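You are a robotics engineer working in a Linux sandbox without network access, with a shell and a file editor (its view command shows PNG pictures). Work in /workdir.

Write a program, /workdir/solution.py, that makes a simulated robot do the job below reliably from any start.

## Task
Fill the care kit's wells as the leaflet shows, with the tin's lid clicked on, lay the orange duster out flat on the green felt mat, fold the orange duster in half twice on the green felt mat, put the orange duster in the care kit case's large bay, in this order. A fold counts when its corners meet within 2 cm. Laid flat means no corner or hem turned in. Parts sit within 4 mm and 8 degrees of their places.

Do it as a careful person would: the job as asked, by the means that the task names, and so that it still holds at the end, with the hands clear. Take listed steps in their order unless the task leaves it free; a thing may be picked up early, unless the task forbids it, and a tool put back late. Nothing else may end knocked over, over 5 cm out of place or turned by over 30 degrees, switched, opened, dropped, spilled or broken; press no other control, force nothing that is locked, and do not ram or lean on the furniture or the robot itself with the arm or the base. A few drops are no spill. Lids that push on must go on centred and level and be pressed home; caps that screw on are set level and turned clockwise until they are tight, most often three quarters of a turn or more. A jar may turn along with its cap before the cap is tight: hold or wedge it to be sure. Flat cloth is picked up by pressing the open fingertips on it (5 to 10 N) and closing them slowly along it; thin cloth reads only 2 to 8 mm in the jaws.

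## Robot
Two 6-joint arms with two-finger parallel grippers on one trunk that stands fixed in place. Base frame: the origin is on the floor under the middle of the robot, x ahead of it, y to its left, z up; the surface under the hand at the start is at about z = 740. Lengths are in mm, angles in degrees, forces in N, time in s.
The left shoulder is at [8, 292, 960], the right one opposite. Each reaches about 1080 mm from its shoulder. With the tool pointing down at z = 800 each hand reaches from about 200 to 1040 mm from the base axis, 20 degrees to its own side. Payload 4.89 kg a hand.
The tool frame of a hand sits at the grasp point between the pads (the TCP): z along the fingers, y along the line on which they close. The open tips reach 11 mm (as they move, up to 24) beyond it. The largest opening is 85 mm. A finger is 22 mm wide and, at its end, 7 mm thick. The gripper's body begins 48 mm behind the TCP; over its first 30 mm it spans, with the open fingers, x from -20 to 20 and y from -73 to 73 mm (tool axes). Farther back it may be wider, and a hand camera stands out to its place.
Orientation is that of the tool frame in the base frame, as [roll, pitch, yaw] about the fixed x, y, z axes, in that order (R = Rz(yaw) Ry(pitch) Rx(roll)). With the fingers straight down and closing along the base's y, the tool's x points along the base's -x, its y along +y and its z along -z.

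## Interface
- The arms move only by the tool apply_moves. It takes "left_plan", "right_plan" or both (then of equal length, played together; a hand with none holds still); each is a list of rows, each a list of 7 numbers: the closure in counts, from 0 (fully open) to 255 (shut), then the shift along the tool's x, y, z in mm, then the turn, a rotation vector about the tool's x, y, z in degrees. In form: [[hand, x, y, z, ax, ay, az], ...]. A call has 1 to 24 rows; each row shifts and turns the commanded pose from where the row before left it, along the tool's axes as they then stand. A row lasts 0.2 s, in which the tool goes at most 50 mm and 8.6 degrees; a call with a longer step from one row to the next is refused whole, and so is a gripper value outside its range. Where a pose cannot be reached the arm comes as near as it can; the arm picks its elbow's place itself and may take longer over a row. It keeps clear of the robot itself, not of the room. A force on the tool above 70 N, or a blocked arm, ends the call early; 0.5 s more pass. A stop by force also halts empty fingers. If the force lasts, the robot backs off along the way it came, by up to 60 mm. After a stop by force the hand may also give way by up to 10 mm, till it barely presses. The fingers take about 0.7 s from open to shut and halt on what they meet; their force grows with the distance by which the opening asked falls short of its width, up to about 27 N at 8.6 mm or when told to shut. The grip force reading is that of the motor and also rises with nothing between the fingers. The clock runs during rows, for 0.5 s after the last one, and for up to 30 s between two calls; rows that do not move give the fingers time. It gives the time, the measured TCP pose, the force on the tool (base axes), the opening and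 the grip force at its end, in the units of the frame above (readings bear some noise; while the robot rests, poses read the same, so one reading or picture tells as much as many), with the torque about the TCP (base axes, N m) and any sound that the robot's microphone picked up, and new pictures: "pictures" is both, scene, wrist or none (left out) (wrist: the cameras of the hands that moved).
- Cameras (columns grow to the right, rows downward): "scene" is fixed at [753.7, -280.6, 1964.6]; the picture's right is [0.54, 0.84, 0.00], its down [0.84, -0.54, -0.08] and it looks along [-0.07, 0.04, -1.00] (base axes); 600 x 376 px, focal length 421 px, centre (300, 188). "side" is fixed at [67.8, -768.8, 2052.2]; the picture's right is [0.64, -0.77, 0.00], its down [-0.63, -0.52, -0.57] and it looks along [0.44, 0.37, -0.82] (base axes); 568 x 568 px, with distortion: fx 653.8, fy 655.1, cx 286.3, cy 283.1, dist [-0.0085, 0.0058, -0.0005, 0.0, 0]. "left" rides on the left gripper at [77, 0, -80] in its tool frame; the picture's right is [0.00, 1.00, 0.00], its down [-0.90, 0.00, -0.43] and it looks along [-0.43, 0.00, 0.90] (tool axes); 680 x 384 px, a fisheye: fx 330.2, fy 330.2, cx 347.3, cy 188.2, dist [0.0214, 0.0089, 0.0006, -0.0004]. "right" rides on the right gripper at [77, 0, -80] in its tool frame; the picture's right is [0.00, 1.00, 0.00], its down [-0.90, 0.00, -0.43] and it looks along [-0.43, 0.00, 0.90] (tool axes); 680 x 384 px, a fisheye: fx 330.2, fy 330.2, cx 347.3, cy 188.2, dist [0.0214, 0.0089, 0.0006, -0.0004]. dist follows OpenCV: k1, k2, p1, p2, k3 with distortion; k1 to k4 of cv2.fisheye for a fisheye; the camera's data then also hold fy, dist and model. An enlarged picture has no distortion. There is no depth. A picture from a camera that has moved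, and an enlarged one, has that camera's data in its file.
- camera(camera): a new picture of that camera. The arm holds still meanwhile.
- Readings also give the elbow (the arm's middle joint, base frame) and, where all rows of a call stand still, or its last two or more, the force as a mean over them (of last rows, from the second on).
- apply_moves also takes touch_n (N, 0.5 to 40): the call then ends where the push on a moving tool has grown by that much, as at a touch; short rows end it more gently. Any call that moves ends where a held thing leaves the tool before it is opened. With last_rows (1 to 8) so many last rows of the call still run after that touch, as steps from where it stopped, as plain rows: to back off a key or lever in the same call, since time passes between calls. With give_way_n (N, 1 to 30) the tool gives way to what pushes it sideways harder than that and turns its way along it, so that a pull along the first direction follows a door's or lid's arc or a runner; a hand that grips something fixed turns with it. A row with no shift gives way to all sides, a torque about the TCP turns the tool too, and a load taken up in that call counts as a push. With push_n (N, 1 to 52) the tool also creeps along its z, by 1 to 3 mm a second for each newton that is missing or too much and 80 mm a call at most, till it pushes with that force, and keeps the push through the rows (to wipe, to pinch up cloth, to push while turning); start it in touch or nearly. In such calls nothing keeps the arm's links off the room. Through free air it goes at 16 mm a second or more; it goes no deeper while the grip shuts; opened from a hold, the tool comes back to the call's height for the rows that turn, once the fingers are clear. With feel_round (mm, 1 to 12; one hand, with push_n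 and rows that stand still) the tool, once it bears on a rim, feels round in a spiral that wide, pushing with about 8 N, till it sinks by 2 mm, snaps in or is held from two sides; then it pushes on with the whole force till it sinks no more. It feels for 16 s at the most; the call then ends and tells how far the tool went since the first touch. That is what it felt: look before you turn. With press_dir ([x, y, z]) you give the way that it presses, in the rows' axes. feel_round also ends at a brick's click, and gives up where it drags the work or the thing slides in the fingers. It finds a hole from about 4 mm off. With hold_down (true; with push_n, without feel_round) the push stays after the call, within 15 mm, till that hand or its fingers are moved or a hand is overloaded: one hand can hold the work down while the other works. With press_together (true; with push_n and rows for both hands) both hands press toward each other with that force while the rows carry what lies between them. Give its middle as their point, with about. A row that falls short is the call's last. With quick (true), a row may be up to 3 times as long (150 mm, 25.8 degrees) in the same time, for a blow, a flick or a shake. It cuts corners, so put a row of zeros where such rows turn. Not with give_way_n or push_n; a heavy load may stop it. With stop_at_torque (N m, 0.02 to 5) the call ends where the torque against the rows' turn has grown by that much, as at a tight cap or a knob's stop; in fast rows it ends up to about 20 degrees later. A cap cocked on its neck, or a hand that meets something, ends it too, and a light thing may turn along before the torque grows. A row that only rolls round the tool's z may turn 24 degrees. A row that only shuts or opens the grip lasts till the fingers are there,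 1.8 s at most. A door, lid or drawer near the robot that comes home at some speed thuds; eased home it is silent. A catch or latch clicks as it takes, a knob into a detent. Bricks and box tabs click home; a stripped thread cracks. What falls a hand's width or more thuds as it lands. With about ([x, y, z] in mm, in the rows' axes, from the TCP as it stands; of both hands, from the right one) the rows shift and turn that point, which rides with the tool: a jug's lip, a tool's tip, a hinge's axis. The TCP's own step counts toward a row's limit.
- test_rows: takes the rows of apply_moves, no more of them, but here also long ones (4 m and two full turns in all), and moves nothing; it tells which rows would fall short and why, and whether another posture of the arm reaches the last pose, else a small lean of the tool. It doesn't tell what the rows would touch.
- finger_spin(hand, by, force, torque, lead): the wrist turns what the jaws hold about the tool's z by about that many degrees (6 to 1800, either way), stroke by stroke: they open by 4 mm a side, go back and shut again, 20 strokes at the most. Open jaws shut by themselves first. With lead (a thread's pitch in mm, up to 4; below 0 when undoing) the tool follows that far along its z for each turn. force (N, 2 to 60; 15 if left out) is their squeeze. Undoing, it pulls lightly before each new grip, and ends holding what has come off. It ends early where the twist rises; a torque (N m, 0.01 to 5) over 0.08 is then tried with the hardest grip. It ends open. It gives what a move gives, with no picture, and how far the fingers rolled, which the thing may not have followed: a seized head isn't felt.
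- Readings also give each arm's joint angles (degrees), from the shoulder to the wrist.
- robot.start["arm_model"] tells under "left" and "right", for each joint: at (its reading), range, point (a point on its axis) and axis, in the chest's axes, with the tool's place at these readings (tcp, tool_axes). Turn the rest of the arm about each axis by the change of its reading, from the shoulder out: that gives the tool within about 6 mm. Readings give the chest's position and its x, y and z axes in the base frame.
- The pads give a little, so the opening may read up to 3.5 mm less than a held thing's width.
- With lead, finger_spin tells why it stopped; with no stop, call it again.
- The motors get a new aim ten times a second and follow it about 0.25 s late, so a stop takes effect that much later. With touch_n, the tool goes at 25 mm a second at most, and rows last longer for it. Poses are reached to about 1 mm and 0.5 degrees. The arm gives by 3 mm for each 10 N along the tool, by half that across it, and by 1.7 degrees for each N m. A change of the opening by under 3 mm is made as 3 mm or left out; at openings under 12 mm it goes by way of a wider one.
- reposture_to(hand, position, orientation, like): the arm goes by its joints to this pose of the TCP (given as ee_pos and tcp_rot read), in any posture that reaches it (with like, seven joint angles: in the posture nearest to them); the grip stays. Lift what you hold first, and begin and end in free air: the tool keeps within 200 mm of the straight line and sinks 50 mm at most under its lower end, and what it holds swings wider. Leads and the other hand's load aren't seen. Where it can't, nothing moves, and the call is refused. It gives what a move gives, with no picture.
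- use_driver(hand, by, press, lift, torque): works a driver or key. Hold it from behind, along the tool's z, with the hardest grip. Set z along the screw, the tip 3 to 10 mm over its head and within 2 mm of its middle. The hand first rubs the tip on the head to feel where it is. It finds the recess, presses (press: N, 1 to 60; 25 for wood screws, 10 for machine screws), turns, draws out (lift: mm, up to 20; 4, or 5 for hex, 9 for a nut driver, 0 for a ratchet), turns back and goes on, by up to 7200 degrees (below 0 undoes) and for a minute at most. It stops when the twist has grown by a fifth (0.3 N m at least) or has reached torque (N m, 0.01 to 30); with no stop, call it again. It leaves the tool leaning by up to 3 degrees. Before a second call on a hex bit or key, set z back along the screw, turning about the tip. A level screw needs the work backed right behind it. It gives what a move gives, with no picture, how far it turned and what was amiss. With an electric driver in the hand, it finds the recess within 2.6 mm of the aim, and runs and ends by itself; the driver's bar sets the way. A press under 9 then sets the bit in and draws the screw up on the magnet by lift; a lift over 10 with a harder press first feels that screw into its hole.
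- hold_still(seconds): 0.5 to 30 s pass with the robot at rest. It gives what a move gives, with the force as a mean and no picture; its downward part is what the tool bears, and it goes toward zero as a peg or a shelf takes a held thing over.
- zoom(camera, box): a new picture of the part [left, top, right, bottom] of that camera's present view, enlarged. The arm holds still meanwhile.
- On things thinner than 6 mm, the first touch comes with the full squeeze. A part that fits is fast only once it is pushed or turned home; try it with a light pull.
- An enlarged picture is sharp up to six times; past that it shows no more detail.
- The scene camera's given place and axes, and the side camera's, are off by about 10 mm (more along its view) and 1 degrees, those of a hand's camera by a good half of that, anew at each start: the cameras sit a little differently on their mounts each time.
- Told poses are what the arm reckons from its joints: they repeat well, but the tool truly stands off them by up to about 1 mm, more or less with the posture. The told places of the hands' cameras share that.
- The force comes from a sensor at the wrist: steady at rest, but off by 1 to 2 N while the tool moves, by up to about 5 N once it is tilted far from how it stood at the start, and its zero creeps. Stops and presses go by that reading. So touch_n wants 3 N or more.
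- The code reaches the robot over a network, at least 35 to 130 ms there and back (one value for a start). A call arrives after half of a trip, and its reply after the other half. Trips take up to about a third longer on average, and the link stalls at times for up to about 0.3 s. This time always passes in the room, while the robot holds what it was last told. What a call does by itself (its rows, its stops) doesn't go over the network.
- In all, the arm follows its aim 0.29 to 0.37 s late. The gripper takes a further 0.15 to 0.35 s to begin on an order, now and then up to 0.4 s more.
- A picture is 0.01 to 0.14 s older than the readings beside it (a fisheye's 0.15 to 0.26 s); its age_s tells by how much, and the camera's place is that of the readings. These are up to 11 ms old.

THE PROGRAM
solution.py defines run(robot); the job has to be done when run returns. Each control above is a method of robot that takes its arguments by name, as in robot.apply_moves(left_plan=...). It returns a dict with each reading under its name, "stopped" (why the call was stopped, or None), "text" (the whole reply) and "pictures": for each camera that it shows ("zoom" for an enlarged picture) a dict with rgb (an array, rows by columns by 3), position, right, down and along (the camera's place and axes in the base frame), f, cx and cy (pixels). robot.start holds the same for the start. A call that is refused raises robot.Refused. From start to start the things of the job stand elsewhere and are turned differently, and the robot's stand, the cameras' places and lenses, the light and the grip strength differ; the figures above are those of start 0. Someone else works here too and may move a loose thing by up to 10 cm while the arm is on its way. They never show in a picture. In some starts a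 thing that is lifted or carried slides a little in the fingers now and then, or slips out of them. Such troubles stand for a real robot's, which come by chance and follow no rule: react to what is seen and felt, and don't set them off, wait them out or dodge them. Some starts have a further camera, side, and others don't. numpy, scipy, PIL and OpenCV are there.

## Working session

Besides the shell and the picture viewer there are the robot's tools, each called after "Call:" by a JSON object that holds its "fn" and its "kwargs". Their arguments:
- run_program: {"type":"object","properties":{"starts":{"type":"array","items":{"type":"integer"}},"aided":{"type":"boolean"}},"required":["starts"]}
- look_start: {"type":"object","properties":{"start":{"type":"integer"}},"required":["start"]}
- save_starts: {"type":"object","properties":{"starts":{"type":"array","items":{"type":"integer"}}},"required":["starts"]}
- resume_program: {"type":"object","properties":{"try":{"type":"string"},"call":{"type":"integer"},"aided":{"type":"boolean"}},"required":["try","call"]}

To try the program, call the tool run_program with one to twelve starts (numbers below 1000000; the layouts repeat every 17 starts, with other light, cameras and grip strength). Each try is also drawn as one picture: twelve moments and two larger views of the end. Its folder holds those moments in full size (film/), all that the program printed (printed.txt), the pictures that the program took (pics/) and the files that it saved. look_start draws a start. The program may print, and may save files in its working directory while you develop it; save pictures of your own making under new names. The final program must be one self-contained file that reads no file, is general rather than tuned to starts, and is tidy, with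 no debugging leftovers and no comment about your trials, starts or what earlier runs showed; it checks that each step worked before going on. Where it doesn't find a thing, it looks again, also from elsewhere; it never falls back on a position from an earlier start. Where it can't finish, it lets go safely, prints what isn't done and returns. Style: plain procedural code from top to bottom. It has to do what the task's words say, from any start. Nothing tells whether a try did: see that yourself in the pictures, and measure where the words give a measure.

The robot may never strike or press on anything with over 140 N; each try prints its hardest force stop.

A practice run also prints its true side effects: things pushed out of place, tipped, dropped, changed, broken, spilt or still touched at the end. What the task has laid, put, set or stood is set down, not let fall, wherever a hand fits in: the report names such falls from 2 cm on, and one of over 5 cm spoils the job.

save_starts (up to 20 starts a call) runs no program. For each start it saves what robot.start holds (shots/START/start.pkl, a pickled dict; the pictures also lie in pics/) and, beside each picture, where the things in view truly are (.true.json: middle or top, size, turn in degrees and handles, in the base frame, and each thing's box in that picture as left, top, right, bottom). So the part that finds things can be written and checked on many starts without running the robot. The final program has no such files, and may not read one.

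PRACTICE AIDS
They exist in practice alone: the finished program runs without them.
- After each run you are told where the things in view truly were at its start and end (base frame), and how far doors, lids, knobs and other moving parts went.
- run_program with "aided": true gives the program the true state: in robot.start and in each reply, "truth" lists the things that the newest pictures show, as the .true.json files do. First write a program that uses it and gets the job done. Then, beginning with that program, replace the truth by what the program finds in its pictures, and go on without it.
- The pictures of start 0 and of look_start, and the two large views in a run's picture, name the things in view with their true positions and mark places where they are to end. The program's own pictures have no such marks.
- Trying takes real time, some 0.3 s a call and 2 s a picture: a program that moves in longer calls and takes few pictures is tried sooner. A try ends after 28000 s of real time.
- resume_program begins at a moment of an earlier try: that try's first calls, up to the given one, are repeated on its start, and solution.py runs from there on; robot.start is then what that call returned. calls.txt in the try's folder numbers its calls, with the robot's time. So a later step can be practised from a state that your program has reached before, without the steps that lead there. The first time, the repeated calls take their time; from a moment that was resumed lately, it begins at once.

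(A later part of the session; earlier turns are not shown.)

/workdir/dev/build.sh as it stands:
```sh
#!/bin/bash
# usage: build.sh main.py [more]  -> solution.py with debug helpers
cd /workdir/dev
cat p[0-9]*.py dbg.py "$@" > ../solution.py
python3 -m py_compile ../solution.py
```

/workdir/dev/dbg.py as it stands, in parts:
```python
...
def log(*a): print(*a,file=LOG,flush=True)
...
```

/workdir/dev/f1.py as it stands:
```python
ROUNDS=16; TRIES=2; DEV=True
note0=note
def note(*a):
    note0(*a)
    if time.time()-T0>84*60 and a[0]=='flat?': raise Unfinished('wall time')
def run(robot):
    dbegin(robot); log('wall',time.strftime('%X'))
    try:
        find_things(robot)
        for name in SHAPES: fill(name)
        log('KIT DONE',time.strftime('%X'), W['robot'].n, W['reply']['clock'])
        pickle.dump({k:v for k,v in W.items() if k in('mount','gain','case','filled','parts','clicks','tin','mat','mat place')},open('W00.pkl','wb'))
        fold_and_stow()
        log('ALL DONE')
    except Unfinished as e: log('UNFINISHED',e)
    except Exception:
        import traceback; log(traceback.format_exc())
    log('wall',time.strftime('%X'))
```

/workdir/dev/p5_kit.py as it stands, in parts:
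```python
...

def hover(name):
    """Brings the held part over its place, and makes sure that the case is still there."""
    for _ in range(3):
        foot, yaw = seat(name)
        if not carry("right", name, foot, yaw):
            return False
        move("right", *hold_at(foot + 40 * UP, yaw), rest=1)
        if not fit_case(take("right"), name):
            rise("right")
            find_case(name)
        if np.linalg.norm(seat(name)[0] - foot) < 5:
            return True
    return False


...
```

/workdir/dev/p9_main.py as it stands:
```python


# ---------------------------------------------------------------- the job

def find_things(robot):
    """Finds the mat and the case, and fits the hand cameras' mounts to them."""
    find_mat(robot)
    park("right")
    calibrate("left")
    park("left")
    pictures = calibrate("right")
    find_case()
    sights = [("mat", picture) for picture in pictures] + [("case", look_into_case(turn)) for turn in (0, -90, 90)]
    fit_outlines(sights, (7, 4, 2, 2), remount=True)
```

View /workdir/pics/a.png

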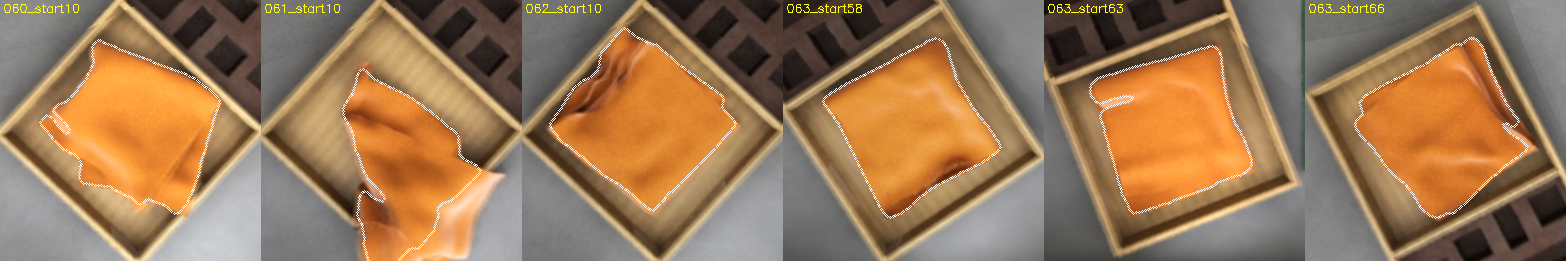

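Call:
{"fn": "run_program", "kwargs": {"starts": [68,69,71,72,74,76,77,78,80,81,82,84], "aided": true}}

```text
start 68: the program ran to its end; ended at 120 s after 68 calls; force stops 0; side effects: kit tin is still touched; picture: runs/065_start68/film.png
truly, at the start (base frame, mm): care kit case middle [669.0, -566.0, 753.0], turned -158.0 degrees; beeswax tin middle [591.0, 77.0, 755.0], turned -142.0 degrees; buffing brush middle [717.0, 266.0, 755.0], turned 78.0 degrees; leather oil bottle middle [770.0, 163.0, 778.0], turned 174.0 degrees; leather dye bottle middle [726.0, 36.0, 774.0], turned 170.0 degrees; wool dauber middle [523.0, 41.0, 766.0], turned -99.0 degrees; edge slicker middle [587.0, 217.0, 754.0], turned 8.0 degrees; suede eraser middle [699.0, 134.0, 757.0], turned -40.0 degrees; beeswax tin lid middle [600.0, 359.0, 744.0], turned -20.0 degrees; orange duster middle [583.0, -67.0, 758.0], its own corners [[502.0, 25.0, 749.0], [565.0, -72.0, 744.0], [556.0, -124.0, 743.0], [638.0, 12.0, 742.0]], 27% lying open; green felt mat top [720.0, -180.0, 742.0], turned -90.0 degrees; care kit case's large bay top [698.0, -639.0, 746.0], turned -158.0 degrees; kit leaflet middle [909.0, 240.0, 873.0], turned -90.0 degrees
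truly, at the end (base frame, mm): care kit case middle [669.0, -566.0, 753.0], turned -158.0 degrees; beeswax tin middle [591.0, 77.0, 755.0], turned -142.0 degrees; buffing brush middle [717.0, 266.0, 755.0], turned 78.0 degrees; leather oil bottle middle [770.0, 163.0, 778.0], turned 174.0 degrees; leather dye bottle middle [726.0, 36.0, 774.0], turned 170.0 degrees; wool dauber middle [523.0, 41.0, 766.0], turned -99.0 degrees; edge slicker middle [587.0, 217.0, 754.0], turned 8.0 degrees; suede eraser middle [699.0, 134.0, 757.0], turned -40.0 degrees; beeswax tin lid middle [600.0, 359.0, 744.0], turned -20.0 degrees; orange duster middle [790.0, -224.0, 760.0], its own corners [[753.0, -197.0, 759.0], [813.0, -226.0, 762.0], [652.0, -193.0, 743.0], [766.0, -177.0, 748.0]], 20% lying open; green felt mat top [720.0, -180.0, 742.0], turned -90.0 degrees; care kit case's large bay top [698.0, -639.0, 746.0], turned -158.0 degrees; kit leaflet middle [909.0, 240.0, 873.0], turned -90.0 degrees

start 69: the program ran to its end; ended at 80 s after 48 calls; force stops 0; side effects: kit tin is still touched; picture: runs/065_start69/film.png
truly, at the start (base frame, mm): care kit case middle [504.0, -375.0, 753.0], turned -80.0 degrees; beeswax tin middle [352.0, 307.0, 755.0], turned 73.0 degrees; buffing brush middle [552.0, 398.0, 755.0], turned 89.0 degrees; leather oil bottle middle [423.0, 470.0, 778.0], turned 130.0 degrees; leather dye bottle middle [456.0, 396.0, 774.0], turned 175.0 degrees; wool dauber middle [551.0, 510.0, 766.0], turned 27.0 degrees; edge slicker middle [428.0, 300.0, 754.0], turned -105.0 degrees; suede eraser middle [517.0, 286.0, 757.0], turned -114.0 degrees; beeswax tin lid middle [389.0, 397.0, 744.0], turned -103.0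 degrees; orange duster middle [450.0, 80.0, 762.0], its own corners [[369.0, 92.0, 751.0], [445.0, 73.0, 742.0], [427.0, 10.0, 743.0], [480.0, 162.0, 743.0]], 22% lying open; green felt mat top [520.0, 20.0, 742.0], turned -90.0 degrees; care kit case's large bay top [581.0, -361.0, 746.0], turned -80.0 degrees; kit leaflet middle [709.0, 440.0, 873.0], turned -90.0 degrees
truly, at the end (base frame, mm): care kit case middle [504.0, -375.0, 753.0], turned -80.0 degrees; beeswax tin middle [351.0, 308.0, 755.0], turned 73.0 degrees; buffing brush middle [552.0, 398.0, 755.0], turned 89.0 degrees; leather oil bottle middle [423.0, 470.0, 778.0], turned 130.0 degrees; leather dye bottle middle [456.0, 396.0, 774.0], turned 175.0 degrees; wool dauber middle [551.0, 510.0, 766.0], turned 27.0 degrees; edge slicker middle [428.0, 300.0, 754.0], turned -105.0 degrees; suede eraser middle [517.0, 286.0, 757.0], turned -114.0 degrees; beeswax tin lid middle [389.0, 397.0, 744.0], turned -103.0 degrees; orange duster middle [450.0, 80.0, 762.0], its own corners [[369.0, 92.0, 751.0], [445.0, 73.0, 742.0], [427.0, 10.0, 743.0], [480.0, 162.0, 743.0]], 22% lying open; green felt mat top [520.0, 20.0, 742.0], turned -90.0 degrees; care kit case's large bay top [581.0, -361.0, 746.0], turned -80.0 degrees; kit leaflet middle [709.0, 440.0, 873.0], turned -90.0 degrees

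start 71: the program ran to its end; ended at 77 s after 48 calls; force stops 0; side effects: kit tin is still touched; picture: runs/065_start71/film.png
truly, at the start (base frame, mm): care kit case middle [646.0, -544.0, 754.0], turned 16.0 degrees; beeswax tin middle [658.0, 13.0, 755.0], turned -8.0 degrees; buffing brush middle [577.0, 24.0, 755.0], turned 91.0 degrees; leather oil bottle middle [771.0, -34.0, 779.0], turned -157.0 degrees; leather dye bottle middle [634.0, 81.0, 774.0], turned -137.0 degrees; wool dauber middle [722.0, 191.0, 766.0], turned -114.0 degrees; edge slicker middle [613.0, 166.0, 754.0], turned -76.0 degrees; suede eraser middle [765.0, 95.0, 757.0], turned 144.0 degrees; beeswax tin lid middle [546.0, 164.0, 744.0], turned 87.0 degrees; orange duster middle [558.0, -110.0, 758.0], its own corners [[488.0, -125.0, 733.0], [541.0, -124.0, 745.0], [661.0, -198.0, 743.0], [548.0, -18.0, 741.0]], 33% lying open; green felt mat top [720.0, -230.0, 742.0], turned -90.0 degrees; care kit case's large bay top [625.0, -469.0, 748.0], turned 16.0 degrees; kit leaflet middle [909.0, 190.0, 873.0], turned -90.0 degrees
truly, at the end (base frame, mm): care kit case middle [646.0, -544.0, 754.0], turned 16.0 degrees; beeswax tin middle [658.0, 13.0, 755.0], turned -8.0 degrees; buffing brush middle [577.0, 24.0, 755.0], turned 91.0 degrees; leather oil bottle middle [771.0, -34.0, 779.0], turned -157.0 degrees; leather dye bottle middle [634.0, 81.0, 774.0], turned -137.0 degrees; wool dauber middle [722.0, 191.0, 766.0], turned -114.0 degrees; edge slicker middle [613.0, 166.0, 754.0], turned -76.0 degrees; suede eraser middle [765.0, 95.0, 757.0], turned 144.0 degrees; beeswax tin lid middle [546.0, 164.0, 744.0], turned 87.0 degrees;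 orange duster middle [558.0, -110.0, 758.0], its own corners [[488.0, -125.0, 733.0], [541.0, -124.0, 745.0], [661.0, -198.0, 743.0], [548.0, -18.0, 741.0]], 33% lying open; green felt mat top [720.0, -230.0, 742.0], turned -90.0 degrees; care kit case's large bay top [625.0, -469.0, 748.0], turned 16.0 degrees; kit leaflet middle [909.0, 190.0, 873.0], turned -90.0 degrees

start 72: the program ran to its end; ended at 111 s after 61 calls; force stops 0; side effects: kit tin is still touched; picture: runs/065_start72/film.png
truly, at the start (base frame, mm): care kit case middle [861.0, -544.0, 754.0], turned -34.0 degrees; beeswax tin middle [845.0, 374.0, 755.0], turned 59.0 degrees; buffing brush middle [828.0, 99.0, 755.0], turned 3.0 degrees; leather oil bottle middle [765.0, 154.0, 778.0], turned 20.0 degrees; leather dye bottle middle [876.0, 154.0, 774.0], turned 122.0 degrees; wool dauber middle [672.0, 220.0, 766.0], turned 26.0 degrees; edge slicker middle [881.0, 244.0, 754.0], turned 7.0 degrees; suede eraser middle [745.0, 81.0, 757.0], turned -107.0 degrees; beeswax tin lid middle [759.0, 12.0, 746.0], turned -176.0 degrees; orange duster middle [750.0, -48.0, 762.0], its own corners [[671.0, -22.0, 752.0], [739.0, -65.0, 743.0], [728.0, -96.0, 743.0], [782.0, 31.0, 749.0]], 21% lying open; green felt mat top [870.0, -180.0, 742.0], turned -90.0 degrees; care kit case's large bay top [905.0, -479.0, 748.0], turned -34.0 degrees
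truly, at the end (base frame, mm): care kit case middle [861.0, -544.0, 754.0], turned -34.0 degrees; beeswax tin middle [736.0, -165.0, 757.0], turned 20.0 degrees; buffing brush middle [828.0, 99.0, 755.0], turned 3.0 degrees; leather oil bottle middle [765.0, 154.0, 778.0], turned 20.0 degrees; leather dye bottle middle [876.0, 154.0, 774.0], turned 122.0 degrees; wool dauber middle [672.0, 220.0, 766.0], turned 26.0 degrees; edge slicker middle [881.0, 244.0, 754.0], turned 7.0 degrees; suede eraser middle [745.0, 81.0, 757.0], turned -107.0 degrees; beeswax tin lid middle [759.0, 12.0, 746.0], turned -176.0 degrees; orange duster middle [750.0, -48.0, 762.0], its own corners [[671.0, -22.0, 752.0], [739.0, -65.0, 743.0], [728.0, -96.0, 743.0], [782.0, 31.0, 749.0]], 21% lying open; green felt mat top [870.0, -180.0, 742.0], turned -90.0 degrees; care kit case's large bay top [905.0, -479.0, 748.0], turned -34.0 degrees; kit leaflet middle [1052.0, 235.0, 873.0], turned -94.0 degrees

start 74: the program ran to its end; ended at 80 s after 48 calls; force stops 0; side effects: kit tin is still touched; picture: runs/065_start74/film.png
truly, at the start (base frame, mm): care kit case middle [666.0, -409.0, 753.0], turned 151.0 degrees; beeswax tin middle [493.0, 214.0, 755.0], turned -152.0 degrees; buffing brush middle [574.0, 486.0, 755.0], turned -136.0 degrees; leather oil bottle middle [526.0, 390.0, 778.0], turned 140.0 degrees; leather dye bottle middle [719.0, 200.0, 774.0], turned -83.0 degrees; wool dauber middle [680.0, 492.0, 766.0], turned 30.0 degrees; edge slicker middle [624.0, 395.0, 754.0], turned 4.0 degrees; suede eraser middle [689.0, 282.0, 757.0], turned 60.0 degrees; beeswax tin lid middle [616.0, 201.0, 744.0], turned 155.0 degrees; orange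 duster middle [554.0, 57.0, 760.0], its own corners [[465.0, 90.0, 750.0], [535.0, 50.0, 743.0], [570.0, -26.0, 755.0], [595.0, 135.0, 743.0]], 28% lying open; green felt mat top [670.0, -30.0, 742.0], turned -90.0 degrees; care kit case's large bay top [629.0, -478.0, 746.0], turned 151.0 degrees; kit leaflet middle [857.0, 382.0, 873.0], turned -90.0 degrees
truly, at the end (base frame, mm): care kit case middle [666.0, -409.0, 753.0], turned 151.0 degrees; beeswax tin middle [493.0, 214.0, 755.0], turned -152.0 degrees; buffing brush middle [574.0, 486.0, 755.0], turned -136.0 degrees; leather oil bottle middle [526.0, 390.0, 778.0], turned 140.0 degrees; leather dye bottle middle [719.0, 200.0, 774.0], turned -83.0 degrees; wool dauber middle [680.0, 492.0, 766.0], turned 30.0 degrees; edge slicker middle [624.0, 395.0, 754.0], turned 4.0 degrees; suede eraser middle [689.0, 282.0, 757.0], turned 60.0 degrees; beeswax tin lid middle [616.0, 201.0, 744.0], turned 155.0 degrees; orange duster middle [554.0, 57.0, 760.0], its own corners [[465.0, 90.0, 750.0], [535.0, 50.0, 743.0], [570.0, -26.0, 755.0], [595.0, 135.0, 743.0]], 28% lying open; green felt mat top [670.0, -30.0, 742.0], turned -90.0 degrees; care kit case's large bay top [629.0, -478.0, 746.0], turned 151.0 degrees; kit leaflet middle [857.0, 382.0, 873.0], turned -90.0 degrees

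start 76: the program ran to its end; ended at 146 s after 81 calls; force stops 0; side effects: kit tin is still touched; picture: runs/065_start76/film.png
truly, at the start (base frame, mm): care kit case middle [728.0, -357.0, 754.0], turned -17.0 degrees; beeswax tin middle [785.0, 204.0, 755.0], turned 88.0 degrees; buffing brush middle [728.0, 379.0, 755.0], turned 113.0 degrees; leather oil bottle middle [776.0, 292.0, 778.0], turned -177.0 degrees; leather dye bottle middle [577.0, 213.0, 774.0], turned 108.0 degrees; wool dauber middle [576.0, 67.0, 767.0], turned 29.0 degrees; edge slicker middle [793.0, 447.0, 754.0], turned -98.0 degrees; suede eraser middle [645.0, 209.0, 757.0], turned 97.0 degrees; beeswax tin lid middle [647.0, 281.0, 744.0], turned 161.0 degrees; orange duster middle [645.0, 104.0, 759.0], its own corners [[546.0, 132.0, 745.0], [624.0, 96.0, 742.0], [653.0, 38.0, 753.0], [689.0, 217.0, 741.0]], 33% lying open; green felt mat top [770.0, -30.0, 742.0], turned -90.0 degrees; care kit case's large bay top [751.0, -282.0, 748.0], turned -17.0 degrees; kit leaflet middle [959.0, 390.0, 873.0], turned -90.0 degrees
truly, at the end (base frame, mm): care kit case middle [728.0, -357.0, 754.0], turned -17.0 degrees; beeswax tin middle [679.0, 106.0, 757.0], turned 99.0 degrees; buffing brush middle [728.0, 379.0, 755.0], turned 113.0 degrees; leather oil bottle middle [776.0, 292.0, 778.0], turned -177.0 degrees; leather dye bottle middle [577.0, 213.0, 774.0], turned 108.0 degrees; wool dauber middle [576.0, 67.0, 767.0], turned 29.0 degrees; edge slicker middle [793.0, 447.0, 754.0], turned -98.0 degrees; suede eraser middle [645.0, 209.0, 757.0], turned 97.0 degrees; beeswax tin lid middle [647.0, 281.0, 744.0], turned 161.0 degrees; orange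 duster middle [857.0, -69.0, 762.0], its own corners [[795.0, 6.0, 764.0], [769.0, -114.0, 746.0], [862.0, -145.0, 762.0], [852.0, 25.0, 743.0]], 27% lying open; green felt mat top [770.0, -30.0, 742.0], turned -90.0 degrees; care kit case's large bay top [751.0, -282.0, 748.0], turned -17.0 degrees; kit leaflet middle [959.0, 390.0, 873.0], turned -90.0 degrees

start 77: the program ran to its end; ended at 150 s after 82 calls; force stops 0; side effects: kit tin is still touched; picture: runs/065_start77/film.png
truly, at the start (base frame, mm): care kit case middle [757.0, -596.0, 753.0], turned -136.0 degrees; beeswax tin middle [572.0, -174.0, 756.0], turned -82.0 degrees; buffing brush middle [662.0, 173.0, 755.0], turned 81.0 degrees; leather oil bottle middle [737.0, 93.0, 778.0], turned -51.0 degrees; leather dye bottle middle [824.0, 54.0, 774.0], turned -14.0 degrees; wool dauber middle [607.0, 263.0, 766.0], turned 44.0 degrees; edge slicker middle [765.0, 205.0, 754.0], turned 86.0 degrees; beeswax tin lid middle [558.0, -42.0, 744.0], turned 123.0 degrees; orange duster middle [641.0, -1.0, 763.0], its own corners [[570.0, 26.0, 756.0], [635.0, -30.0, 745.0], [628.0, -104.0, 744.0], [667.0, 73.0, 741.0]], 21% lying open; green felt mat top [770.0, -180.0, 742.0], turned -90.0 degrees; care kit case's large bay top [811.0, -652.0, 746.0], turned -136.0 degrees
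truly, at the end (base frame, mm): care kit case middle [757.0, -596.0, 753.0], turned -136.0 degrees; beeswax tin middle [679.0, -58.0, 757.0], turned -76.0 degrees; buffing brush middle [662.0, 173.0, 755.0], turned 81.0 degrees; leather oil bottle middle [737.0, 93.0, 778.0], turned -51.0 degrees; leather dye bottle middle [824.0, 54.0, 774.0], turned -14.0 degrees; wool dauber middle [607.0, 263.0, 766.0], turned 44.0 degrees; edge slicker middle [765.0, 205.0, 754.0], turned 86.0 degrees; suede eraser middle [658.0, 51.0, 757.0], turned 78.0 degrees; beeswax tin lid middle [558.0, -42.0, 744.0], turned 123.0 degrees; orange duster middle [882.0, -204.0, 758.0], its own corners [[813.0, -148.0, 757.0], [818.0, -217.0, 742.0], [852.0, -280.0, 745.0], [854.0, -146.0, 743.0]], 23% lying open; green felt mat top [770.0, -180.0, 742.0], turned -90.0 degrees; care kit case's large bay top [811.0, -652.0, 746.0], turned -136.0 degrees; kit leaflet middle [959.0, 240.0, 873.0], turned -90.0 degrees

start 78: the program ran to its end; ended at 81 s after 48 calls; force stops 0; side effects: kit tin is still touched; picture: runs/065_start78/film.png
truly, at the start (base frame, mm): care kit case middle [774.0, -441.0, 754.0], turned -133.0 degrees; beeswax tin middle [638.0, 117.0, 755.0], turned -140.0 degrees; buffing brush middle [638.0, 256.0, 755.0], turned -159.0 degrees; leather oil bottle middle [751.0, 167.0, 778.0], turned -119.0 degrees; leather dye bottle middle [588.0, 321.0, 774.0], turned 49.0 degrees; wool dauber middle [782.0, 95.0, 766.0], turned 107.0 degrees; edge slicker middle [774.0, 376.0, 754.0], turned 168.0 degrees; suede eraser middle [781.0, 250.0, 757.0], turned -100.0 degrees; beeswax tin lid middle [663.0, 368.0, 744.0], turned 63.0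 degrees; orange duster middle [706.0, -17.0, 761.0], its own corners [[618.0, 4.0, 760.0], [690.0, -18.0, 743.0], [696.0, -79.0, 743.0], [722.0, 78.0, 741.0]], 25% lying open; green felt mat top [770.0, -130.0, 742.0], turned -90.0 degrees; care kit case's large bay top [831.0, -494.0, 747.0], turned -133.0 degrees; kit leaflet middle [956.0, 290.0, 873.0], turned -90.0 degrees
truly, at the end (base frame, mm): care kit case middle [774.0, -441.0, 754.0], turned -133.0 degrees; beeswax tin middle [638.0, 118.0, 755.0], turned -140.0 degrees; buffing brush middle [638.0, 256.0, 755.0], turned -159.0 degrees; leather oil bottle middle [751.0, 167.0, 778.0], turned -119.0 degrees; leather dye bottle middle [588.0, 321.0, 774.0], turned 49.0 degrees; wool dauber middle [782.0, 95.0, 766.0], turned 107.0 degrees; edge slicker middle [774.0, 376.0, 754.0], turned 168.0 degrees; suede eraser middle [781.0, 250.0, 757.0], turned -100.0 degrees; beeswax tin lid middle [663.0, 368.0, 744.0], turned 63.0 degrees; orange duster middle [706.0, -17.0, 761.0], its own corners [[618.0, 4.0, 760.0], [690.0, -18.0, 743.0], [696.0, -79.0, 743.0], [722.0, 78.0, 741.0]], 25% lying open; green felt mat top [770.0, -130.0, 742.0], turned -90.0 degrees; care kit case's large bay top [831.0, -494.0, 747.0], turned -133.0 degrees; kit leaflet middle [956.0, 290.0, 873.0], turned -90.0 degrees

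start 80: the program ran to its end; ended at 153 s after 82 calls; force stops 0; side effects: kit tin is still touched; picture: runs/065_start80/film.png
truly, at the start (base frame, mm): care kit case middle [838.0, -380.0, 753.0], turned -68.0 degrees; beeswax tin middle [577.0, 9.0, 757.0], turned -11.0 degrees; buffing brush middle [699.0, 390.0, 755.0], turned 135.0 degrees; leather oil bottle middle [755.0, 291.0, 778.0], turned 46.0 degrees; leather dye bottle middle [809.0, 371.0, 774.0], turned -128.0 degrees; wool dauber middle [671.0, 213.0, 766.0], turned 160.0 degrees; edge slicker middle [816.0, 461.0, 754.0], turned -84.0 degrees; suede eraser middle [620.0, 377.0, 757.0], turned -41.0 degrees; beeswax tin lid middle [596.0, 251.0, 744.0], turned -47.0 degrees; orange duster middle [604.0, 105.0, 751.0], its own corners [[500.0, 136.0, 709.0], [602.0, 100.0, 744.0], [687.0, -30.0, 743.0], [643.0, 208.0, 741.0]], 37% lying open; green felt mat top [770.0, -30.0, 742.0], turned -90.0 degrees; care kit case's large bay top [911.0, -351.0, 746.0], turned -68.0 degrees
truly, at the end (base frame, mm): care kit case middle [838.0, -380.0, 753.0], turned -68.0 degrees; beeswax tin middle [634.0, 105.0, 757.0], turned -8.0 degrees; buffing brush middle [699.0, 390.0, 755.0], turned 135.0 degrees; leather oil bottle middle [755.0, 291.0, 778.0], turned 46.0 degrees; leather dye bottle middle [809.0, 371.0, 774.0], turned -128.0 degrees; wool dauber middle [671.0, 213.0, 766.0], turned 160.0 degrees; edge slicker middle [816.0, 461.0, 754.0], turned -84.0 degrees; suede eraser middle [620.0, 377.0, 757.0], turned -41.0 degrees; beeswax tin lid middle [596.0, 251.0, 744.0], turned -47.0 degrees; orange duster middle [791.0, -60.0, 753.0], its own corners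 [[682.0, -33.0, 751.0], [679.0, -91.0, 747.0], [832.0, -91.0, 743.0], [800.0, -37.0, 746.0]], 33% lying open; green felt mat top [770.0, -30.0, 742.0], turned -90.0 degrees; care kit case's large bay top [911.0, -351.0, 746.0], turned -68.0 degrees; kit leaflet middle [959.0, 390.0, 873.0], turned -90.0 degrees

start 81: the program ran to its end; ended at 103 s after 61 calls; force stops 0; side effects: kit tin is still touched; picture: runs/065_start81/film.png
truly, at the start (base frame, mm): care kit case middle [842.0, -383.0, 754.0], turned 20.0 degrees; beeswax tin middle [728.0, 278.0, 755.0], turned 151.0 degrees; buffing brush middle [857.0, 396.0, 755.0], turned 149.0 degrees; leather oil bottle middle [690.0, 203.0, 778.0], turned -13.0 degrees; leather dye bottle middle [815.0, 241.0, 774.0], turned 90.0 degrees; wool dauber middle [790.0, 185.0, 766.0], turned -78.0 degrees; edge slicker middle [907.0, 493.0, 754.0], turned -60.0 degrees; suede eraser middle [814.0, 291.0, 757.0], turned 92.0 degrees; beeswax tin lid middle [898.0, 227.0, 744.0], turned 34.0 degrees; orange duster middle [783.0, 46.0, 762.0], its own corners [[700.0, 33.0, 757.0], [771.0, 42.0, 743.0], [772.0, -19.0, 752.0], [765.0, 151.0, 743.0]], 27% lying open; green felt mat top [870.0, -30.0, 742.0], turned -90.0 degrees; care kit case's large bay top [815.0, -310.0, 748.0], turned 20.0 degrees; kit leaflet middle [1059.0, 390.0, 873.0], turned -90.0 degrees
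truly, at the end (base frame, mm): care kit case middle [842.0, -383.0, 754.0], turned 20.0 degrees; beeswax tin middle [735.0, -31.0, 757.0], turned 117.0 degrees; buffing brush middle [857.0, 396.0, 755.0], turned 149.0 degrees; leather oil bottle middle [690.0, 203.0, 778.0], turned -13.0 degrees; leather dye bottle middle [815.0, 241.0, 774.0], turned 90.0 degrees; wool dauber middle [790.0, 185.0, 766.0], turned -78.0 degrees; edge slicker middle [907.0, 493.0, 754.0], turned -60.0 degrees; suede eraser middle [814.0, 291.0, 757.0], turned 92.0 degrees; beeswax tin lid middle [898.0, 227.0, 744.0], turned 34.0 degrees; orange duster middle [783.0, 47.0, 761.0], its own corners [[699.0, 34.0, 760.0], [771.0, 42.0, 743.0], [773.0, -18.0, 750.0], [765.0, 151.0, 743.0]], 27% lying open; green felt mat top [870.0, -30.0, 742.0], turned -90.0 degrees; care kit case's large bay top [815.0, -310.0, 748.0], turned 20.0 degrees; kit leaflet middle [1059.0, 390.0, 873.0], turned -90.0 degrees

start 82: the program ran to its end; ended at 149 s after 81 calls; force stops 0; side effects: kit tin is still touched; picture: runs/065_start82/film.png
truly, at the start (base frame, mm): care kit case middle [753.0, -528.0, 753.0], turned -105.0 degrees; beeswax tin middle [521.0, -75.0, 756.0], turned -156.0 degrees; buffing brush middle [669.0, 132.0, 755.0], turned 103.0 degrees; leather oil bottle middle [758.0, 90.0, 778.0], turned 114.0 degrees; leather dye bottle middle [766.0, 234.0, 774.0], turned 23.0 degrees; wool dauber middle [618.0, 42.0, 766.0], turned 1.0 degrees; edge slicker middle [671.0, 274.0, 754.0], turned 157.0 degrees; suede eraser middle [592.0, 106.0, 757.0], turned -129.0 degrees; beeswax tin lid middle [562.0, 184.0, 744.0], turned 96.0 degrees; orange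 duster middle [599.0, -15.0, 765.0], its own corners [[529.0, 43.0, 759.0], [589.0, -19.0, 743.0], [569.0, -66.0, 743.0], [618.0, 66.0, 756.0]], 24% lying open; green felt mat top [720.0, -180.0, 742.0], turned -90.0 degrees; care kit case's large bay top [829.0, -549.0, 746.0], turned -105.0 degrees; kit leaflet middle [909.0, 240.0, 873.0], turned -90.0 degrees
truly, at the end (base frame, mm): care kit case middle [753.0, -528.0, 753.0], turned -105.0 degrees; beeswax tin middle [583.0, -73.0, 757.0], turned -159.0 degrees; buffing brush middle [669.0, 132.0, 755.0], turned 103.0 degrees; leather oil bottle middle [758.0, 90.0, 778.0], turned 114.0 degrees; leather dye bottle middle [766.0, 234.0, 774.0], turned 23.0 degrees; wool dauber middle [618.0, 42.0, 766.0], turned 1.0 degrees; edge slicker middle [671.0, 274.0, 754.0], turned 157.0 degrees; suede eraser middle [592.0, 106.0, 757.0], turned -129.0 degrees; beeswax tin lid middle [562.0, 184.0, 744.0], turned 96.0 degrees; orange duster middle [779.0, -221.0, 756.0], its own corners [[798.0, -149.0, 743.0], [694.0, -211.0, 757.0], [667.0, -188.0, 743.0], [734.0, -256.0, 743.0]], 31% lying open; green felt mat top [720.0, -180.0, 742.0], turned -90.0 degrees; care kit case's large bay top [829.0, -549.0, 746.0], turned -105.0 degrees; kit leaflet middle [909.0, 240.0, 873.0], turned -90.0 degrees

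start 84: the program ran to its end; ended at 83 s after 48 calls; force stops 0; side effects: kit tin is still touched; picture: runs/065_start84/film.png
truly, at the start (base frame, mm): care kit case middle [714.0, -436.0, 754.0], turned -80.0 degrees; beeswax tin middle [549.0, 54.0, 755.0], turned 4.0 degrees; buffing brush middle [745.0, 121.0, 755.0], turned 77.0 degrees; leather oil bottle middle [682.0, 359.0, 778.0], turned 82.0 degrees; leather dye bottle middle [552.0, 230.0, 774.0], turned 37.0 degrees; wool dauber middle [649.0, 290.0, 766.0], turned -104.0 degrees; edge slicker middle [679.0, 217.0, 754.0], turned -165.0 degrees; suede eraser middle [580.0, 288.0, 757.0], turned 73.0 degrees; beeswax tin lid middle [675.0, 133.0, 744.0], turned -95.0 degrees; orange duster middle [620.0, -73.0, 761.0], its own corners [[534.0, -46.0, 756.0], [600.0, -82.0, 743.0], [592.0, -131.0, 743.0], [677.0, 17.0, 741.0]], 25% lying open; green felt mat top [720.0, -180.0, 742.0], turned -90.0 degrees; care kit case's large bay top [791.0, -422.0, 747.0], turned -80.0 degrees; kit leaflet middle [909.0, 240.0, 873.0], turned -90.0 degrees
truly, at the end (base frame, mm): care kit case middle [714.0, -436.0, 754.0], turned -80.0 degrees; beeswax tin middle [550.0, 54.0, 755.0], turned 4.0 degrees; buffing brush middle [745.0, 121.0, 755.0], turned 77.0 degrees; leather oil bottle middle [682.0, 359.0, 778.0], turned 82.0 degrees; leather dye bottle middle [552.0, 230.0, 774.0], turned 37.0 degrees; wool dauber middle [649.0, 290.0, 766.0], turned -104.0 degrees; edge slicker middle [679.0, 217.0, 754.0], turned -165.0 degrees; suede eraser middle [580.0, 288.0, 757.0], turned 73.0 degrees; beeswax tin lid middle [675.0, 133.0, 744.0], turned -95.0 degrees; orange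 duster middle [620.0, -73.0, 761.0], its own corners [[534.0, -46.0, 756.0], [600.0, -82.0, 743.0], [592.0, -131.0, 743.0], [677.0, 17.0, 741.0]], 25% lying open; green felt mat top [720.0, -180.0, 742.0], turned -90.0 degrees; care kit case's large bay top [791.0, -422.0, 747.0], turned -80.0 degrees; kit leaflet middle [909.0, 240.0, 873.0], turned -90.0 degrees
```

```bash
cd /workdir; tail -14 runs/065_start68/log.txt; grep -ho "^def [a-z_]*" dev/p*.py dev/dbg.py | sort | uniq -d; python3 -m pyflakes solution.py 2>&1 | head
```

```text
[286/120 #68] picked tin right 54.06 [-0.1  0.  35.2] |  | gap 85.3 51.5
Traceback (most recent call last):
  File "solution.py", line 2072, in run
    for name in SHAPES: fill(name)
                        ~~~~^^^^^^
  File "solution.py", line 1187, in fill
    if not hover(name):
           ~~~~~^^^^^^
  File "solution.py", line 1256, in hover
    for hand, (point, axes) in poses.items():
                               ^^^^^^^^^^^
AttributeError: 'str' object has no attribute 'items'

wall 09:03:23
def cl
def hover
python3.13: No module named pyflakes
```

```bash
cd /workdir/dev; sed -i 's/^def hover(name):/def bring_over(name):/; s/if not hover(name):/if not bring_over(name):/' p5_kit.py; cat > lint.py <<'E'
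import ast,sys,builtins,symtable,collections,inspect
f=sys.argv[1] if len(sys.argv)>1 else '/workdir/solution.py'
src=open(f).read(); tree=ast.parse(src)
names=collections.Counter(); sigs={}
for n in tree.body:
    if isinstance(n,(ast.FunctionDef,ast.ClassDef)):
        names[n.name]+=1
        if isinstance(n,ast.FunctionDef): sigs[n.name]=n.args
    elif isinstance(n,ast.Assign):
        for t in n.targets:
            for m in ast.walk(t):
                if isinstance(m,ast.Name) and isinstance(m.ctx,ast.Store): names[m.id]+=1
    elif isinstance(n,(ast.Import,ast.ImportFrom)):
        for a in n.names: names[(a.asname or a.name).split('.')[0]]+=1
print('dups',[k for k,v in names.items() if v>1])
used=set()
def walk(t):
    for s in t.get_symbols():
        if s.is_global() and s.is_referenced():
            used.add(s.get_name())
            if s.get_name() not in names and not hasattr(builtins,s.get_name()): print('undefined',s.get_name(),'in',t.get_name())
    for c in t.get_children(): walk(c)
walk(symtable.symtable(src,f,'exec'))
print('unused',[k for k in names if k not in used])
for fn in [n for n in tree.body if isinstance(n,ast.FunctionDef)]:
    local={m.id for m in ast.walk(fn) if isinstance(m,ast.Name) and isinstance(m.ctx,ast.Store)}|{a.arg for m in ast.walk(fn) if isinstance(m,ast.arguments) for a in m.args}
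    inner={m.name for m in ast.walk(fn) if isinstance(m,ast.FunctionDef) and m is not fn}
    for c in ast.walk(fn):
        if isinstance(c,ast.Call) and isinstance(c.func,ast.Name) and c.func.id in sigs and c.func.id not in inner:
            if c.func.id in local: print('shadowed call',c.func.id,'in',fn.name); continue
            a=sigs[c.func.id]
            if any(isinstance(x,ast.Starred) for x in c.args): continue
            kw=[k.arg for k in c.keywords if k.arg]
            pos=[x.arg for x in a.args]
            if len(c.args)>len(pos) and not a.vararg: print('too many',c.func.id,c.lineno)
            need=pos[len(c.args):len(pos)-len(a.defaults)]
            if [x for x in need if x not in kw]: print('too few',c.func.id,c.lineno)
            if not a.kwarg and [k for k in kw if k not in pos]: print('bad kw',c.func.id,c.lineno)
print('lines',src.count('\n'),'long',[(i+1,len(l)) for i,l in enumerate(src.splitlines()) if len(l)>135][:40])
E
./build.sh f1.py; python3 lint.py; grep -n 'W\["[a-z ]*"\]' -oh p*.py | sed 's/^[0-9]*://' | sort | uniq -c | tr '\n' ' '; wc -l p*.py; for d in ../runs/065*; do tail -3 $d/log.txt | head -1; done | sort | uniq -c
```

```text
dups ['cl', 'note']
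undefined k in top
unused ['joints', 'json', 'snap', 'topview', 'st', 'crop', 'run']
lines 2080 long [(137, 146), (168, 144), (388, 137), (501, 141), (1230, 146), (1310, 140), (2019, 178), (2022, 144), (2024, 188), (2029, 346), (2033, 290), (2051, 144), (2054, 184), (2059, 211), (2074, 149)]
     31 W["aim"]       5 W["base"]      23 W["case"]       6 W["clicks"]       3 W["duster moves"]       7 W["duster"]       5 W["filled"]       2 W["gain"]      16 W["grip"]       6 W["hold"]       5 W["in the way"]       5 W["link"]       5 W["lost"]       4 W["mat place"]      24 W["mat"]       8 W["missed"]       4 W["mount"]       4 W["pair"]      23 W["parts"]      13 W["reply"]       6 W["robot"]       2 W["survey"]       3 W["tin"]       4 W["width"]   214 p1_motion.py
  119 p2_camera.py
  155 p3_mat.py
  213 p4_parts.py
  500 p5_kit.py
  225 p6_cloth.py
  325 p7_flat.py
  206 p8_fold.py
   14 p9_main.py
 1971 total
     12 AttributeError: 'str' object has no attribute 'items'
```

```bash
cd /workdir/dev; f=$(ls -d ../runs/039_start* | head -1)/solution.py; python3 - "$f" <<'E'
import ast,sys,difflib
def fs(p):
    s=open(p).read(); return {n.name:ast.get_source_segment(s,n) for n in ast.parse(s).body if isinstance(n,ast.FunctionDef)}
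a,b=fs(sys.argv[1]),fs('/workdir/solution.py')
kit=set()
for p in('p1_motion.py','p2_camera.py','p3_mat.py','p4_parts.py','p5_kit.py','p9_main.py'): kit|=set(fs(p))
for k in sorted(kit|{'move_duster_aside'}):
    if a.get(k)!=b[k]:
        print('##',k); print('\n'.join(l[:170] for l in difflib.unified_diff(a.get(k,'').splitlines(),b[k].splitlines(),n=0,lineterm='') if l[:2] not in('--','++','@@')))
E
```

```text
## behind
-    return dict(picture, fingers=mask, evidence={})
+    return dict(picture, fingers=mask)
## bring_over
+def bring_over(name):
+    """Brings the held part over its place, and makes sure that the case is still there."""
+    for _ in range(3):
+        foot, yaw = seat(name)
+        if not carry("right", name, foot, yaw):
+            return False
+        move("right", *hold_at(foot + 40 * UP, yaw), rest=1)
+        if not fit_case(take("right"), name):
+            rise("right")
+            find_case(name)
+        if np.linalg.norm(seat(name)[0] - foot) < 5:
+            return True
+    return False
## evidence
-    known = picture.setdefault("evidence", {})
-    if colour not in known:
-        rival = 40 + sum(likeness(picture, name) / (3 if name in SURROUNDINGS else 25) for name in PALETTE if name != colour)
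-        known[colour] = np.clip(np.log(likeness(picture, colour) / rival) / 3, -1, 1) * (fingers(picture) == 0)
-    return known[colour]
+    if "evidence" not in picture:
+        red, green, blue = np.moveaxis(colours(picture), -1, 0)
+        total = red + green + blue + 0.15
+        tints = np.dstack([(red - green) / total, (green - blue) / total, np.log(total / 1.65)])
+        likes = {name: likeness(tints, name) for name in PALETTE}
+        shares = {name: 1 / 3 if name in SURROUNDINGS else 1 / 25 for name in PALETTE}
+        rivals = 40 + sum(likes[name] * shares[name] for name in PALETTE)
+        picture["evidence"] = {name: np.float16(np.clip(np.log(like / (rivals - like * shares[name])) / 3, -1, 1))
+                               for name, like in likes.items()}
+    return np.float32(picture["evidence"][colour]) * (fingers(picture) == 0)
## fill
-        if not hover(name):
+        if not bring_over(name):
## fit_part
-        return np.mean([agreement(view, place + bones @ turn.T) for view in views])
+        allowance = 0.17 if name == "lid" else 0  # its green is close to the mat's, which weakens the evidence
+        return allowance + np.mean([agreement(view, place + bones @ turn.T) for view in views])
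## likeness
-def likeness(picture, colour):
-    """The probability density of each pixel's tint under a colour of the palette."""
-    known = picture.setdefault("likeness", {})
-    if not known:
-        rgb = colours(picture)
-        total = rgb.sum(-1) + 0.15
-        known["tints"] = np.dstack([(rgb[..., 0] - rgb[..., 1]) / total, (rgb[..., 1] - rgb[..., 2]) / total,
-                                    np.log(total / 1.65)])
-    if colour not in known:
-        known[colour] = np.mean([(1 + np.square((known["tints"] - mean) / spread).sum(-1) / 8) ** -5.5 / spread.prod()
-                                 for mean, spread in np.float32(PALETTE[colour]).reshape(-1, 2, 3)], 0)
-    return known[colour]
+def likeness(tints, colour):
+    """The probability density of each tint under a colour of the palette."""
+    return np.mean([(1 + np.square((tints - mean) / spread).sum(-1) / 8) ** -5.5 / spread.prod()
+                    for mean, spread in np.float32(PALETTE[colour]).reshape(-1, 2, 3)], 0)
## play
-                note("SHORT", hand, point - W["mat"], point - aim_point, tilt, W["reply"]["text"][:0])
+                note("SHORT", hand, point - W["mat"], point - aim_point, tilt, [l for l in W["reply"]["text"].splitlines() if "short" in l][:3])
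```

```bash
cd /workdir; python3 - <<'E'
import glob,re,numpy as np
for d in sorted(glob.glob('runs/065*')):
    o=[]
    for l in open(d+'/log.txt'):
        m=re.search(r'(survey|inspect|close) (\w+) (\S+) .*?\[([^\[\]]*)\] \|.*true \[(.*?)\]',l)
        if m:
            p=np.array(m.group(4).split(),float); t=np.array(m.group(5).split(','),float)
            o.append(f"{m.group(1)[0]}:{m.group(2)[:3]} {m.group(3)}/{np.linalg.norm((p-t)[:2]):.0f}")
    print(d[-2:],' '.join(o[-12:]))
E
```

```text
68 s:dye 0.3/1 s:oil 0.3/1 s:tin 0.32/2 s:lid 0.21/2 s:bru 0.49/1 s:sli 0.3/1 s:era 0.73/0 s:dau 0.42/2 s:dye 0.3/1 s:oil 0.33/1 i:tin 0.44/1 c:tin 0.41/1
69 s:tin 0.32/2 s:lid 0.29/2 s:bru 0.33/2 s:sli 0.43/2 s:era 0.68/2 s:dau 0.51/2 s:dye 0.29/2 s:oil 0.22/3 i:tin 0.5/1 c:tin 0.34/1
71 s:tin 0.37/0 s:lid 0.28/1 s:bru 0.4/1 s:sli 0.39/0 s:era 0.7/3 s:dau 0.42/1 s:dye 0.22/1 s:oil 0.19/3 i:tin 0.46/1 c:tin 0.34/2
72 s:tin 0.24/2 s:lid 0.07/267 s:bru 0.32/1 s:sli 0.33/1 s:era 0.62/1 s:dau 0.25/2 s:dye 0.31/0 s:oil 0.16/0 i:tin 0.51/1 c:tin 0.42/1 i:tin 0.37/2 c:tin 0.28/1
74 s:tin 0.4/1 s:lid 0.34/0 s:bru 0.45/1 s:sli 0.45/1 s:era 0.76/1 s:dau 0.55/1 s:dye 0.35/0 s:oil 0.31/1 i:tin 0.57/0 c:tin 0.52/1
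76 s:tin 0.24/1 s:lid 0.34/2 s:bru 0.5/1 s:sli 0.26/2 s:era 0.69/1 s:dau 0.34/1 s:dye 0.27/0 s:oil 0.31/2 i:tin 0.37/1 c:tin 0.27/1 i:tin 0.41/1 c:tin 0.32/1
77 s:tin 0.31/2 s:lid 0.36/1 s:bru 0.53/1 s:sli 0.28/0 s:era 0.76/1 s:dau 0.54/1 s:dye 0.34/1 s:oil 0.29/1 i:tin 0.48/1 c:tin 0.4/1 i:tin 0.41/1 c:tin 0.3/0
78 s:tin 0.33/2 s:lid 0.28/2 s:bru 0.46/1 s:sli 0.34/1 s:era 0.69/1 s:dau 0.21/0 s:dye 0.28/1 s:oil 0.39/2 i:tin 0.48/2 c:tin 0.43/2
80 s:tin 0.39/2 s:lid 0.32/0 s:bru 0.54/1 s:sli 0.22/0 s:era 0.74/0 s:dau 0.42/1 s:dye 0.32/0 s:oil 0.32/1 i:tin 0.52/1 c:tin 0.48/1 i:tin 0.42/1 c:tin 0.35/1
81 s:tin 0.4/1 s:lid 0.24/2 s:bru 0.53/1 s:sli 0.23/2 s:era 0.71/1 s:dau 0.37/1 s:dye 0.27/1 s:oil 0.14/1 i:tin 0.49/1 c:tin 0.45/2 i:tin 0.27/1 c:tin 0.19/0
82 s:tin 0.46/1 s:lid 0.28/1 s:bru 0.4/0 s:sli 0.46/1 s:era 0.63/2 s:dau 0.34/2 s:dye 0.38/1 s:oil 0.2/3 i:tin 0.49/1 c:tin 0.41/1 i:tin 0.47/1 c:tin 0.31/2
84 s:tin 0.4/2 s:lid 0.31/2 s:bru 0.3/2 s:sli 0.36/2 s:era 0.46/3 s:dau 0.42/2 s:dye 0.17/2 s:oil 0.28/4 i:tin 0.5/2 c:tin 0.46/1
```

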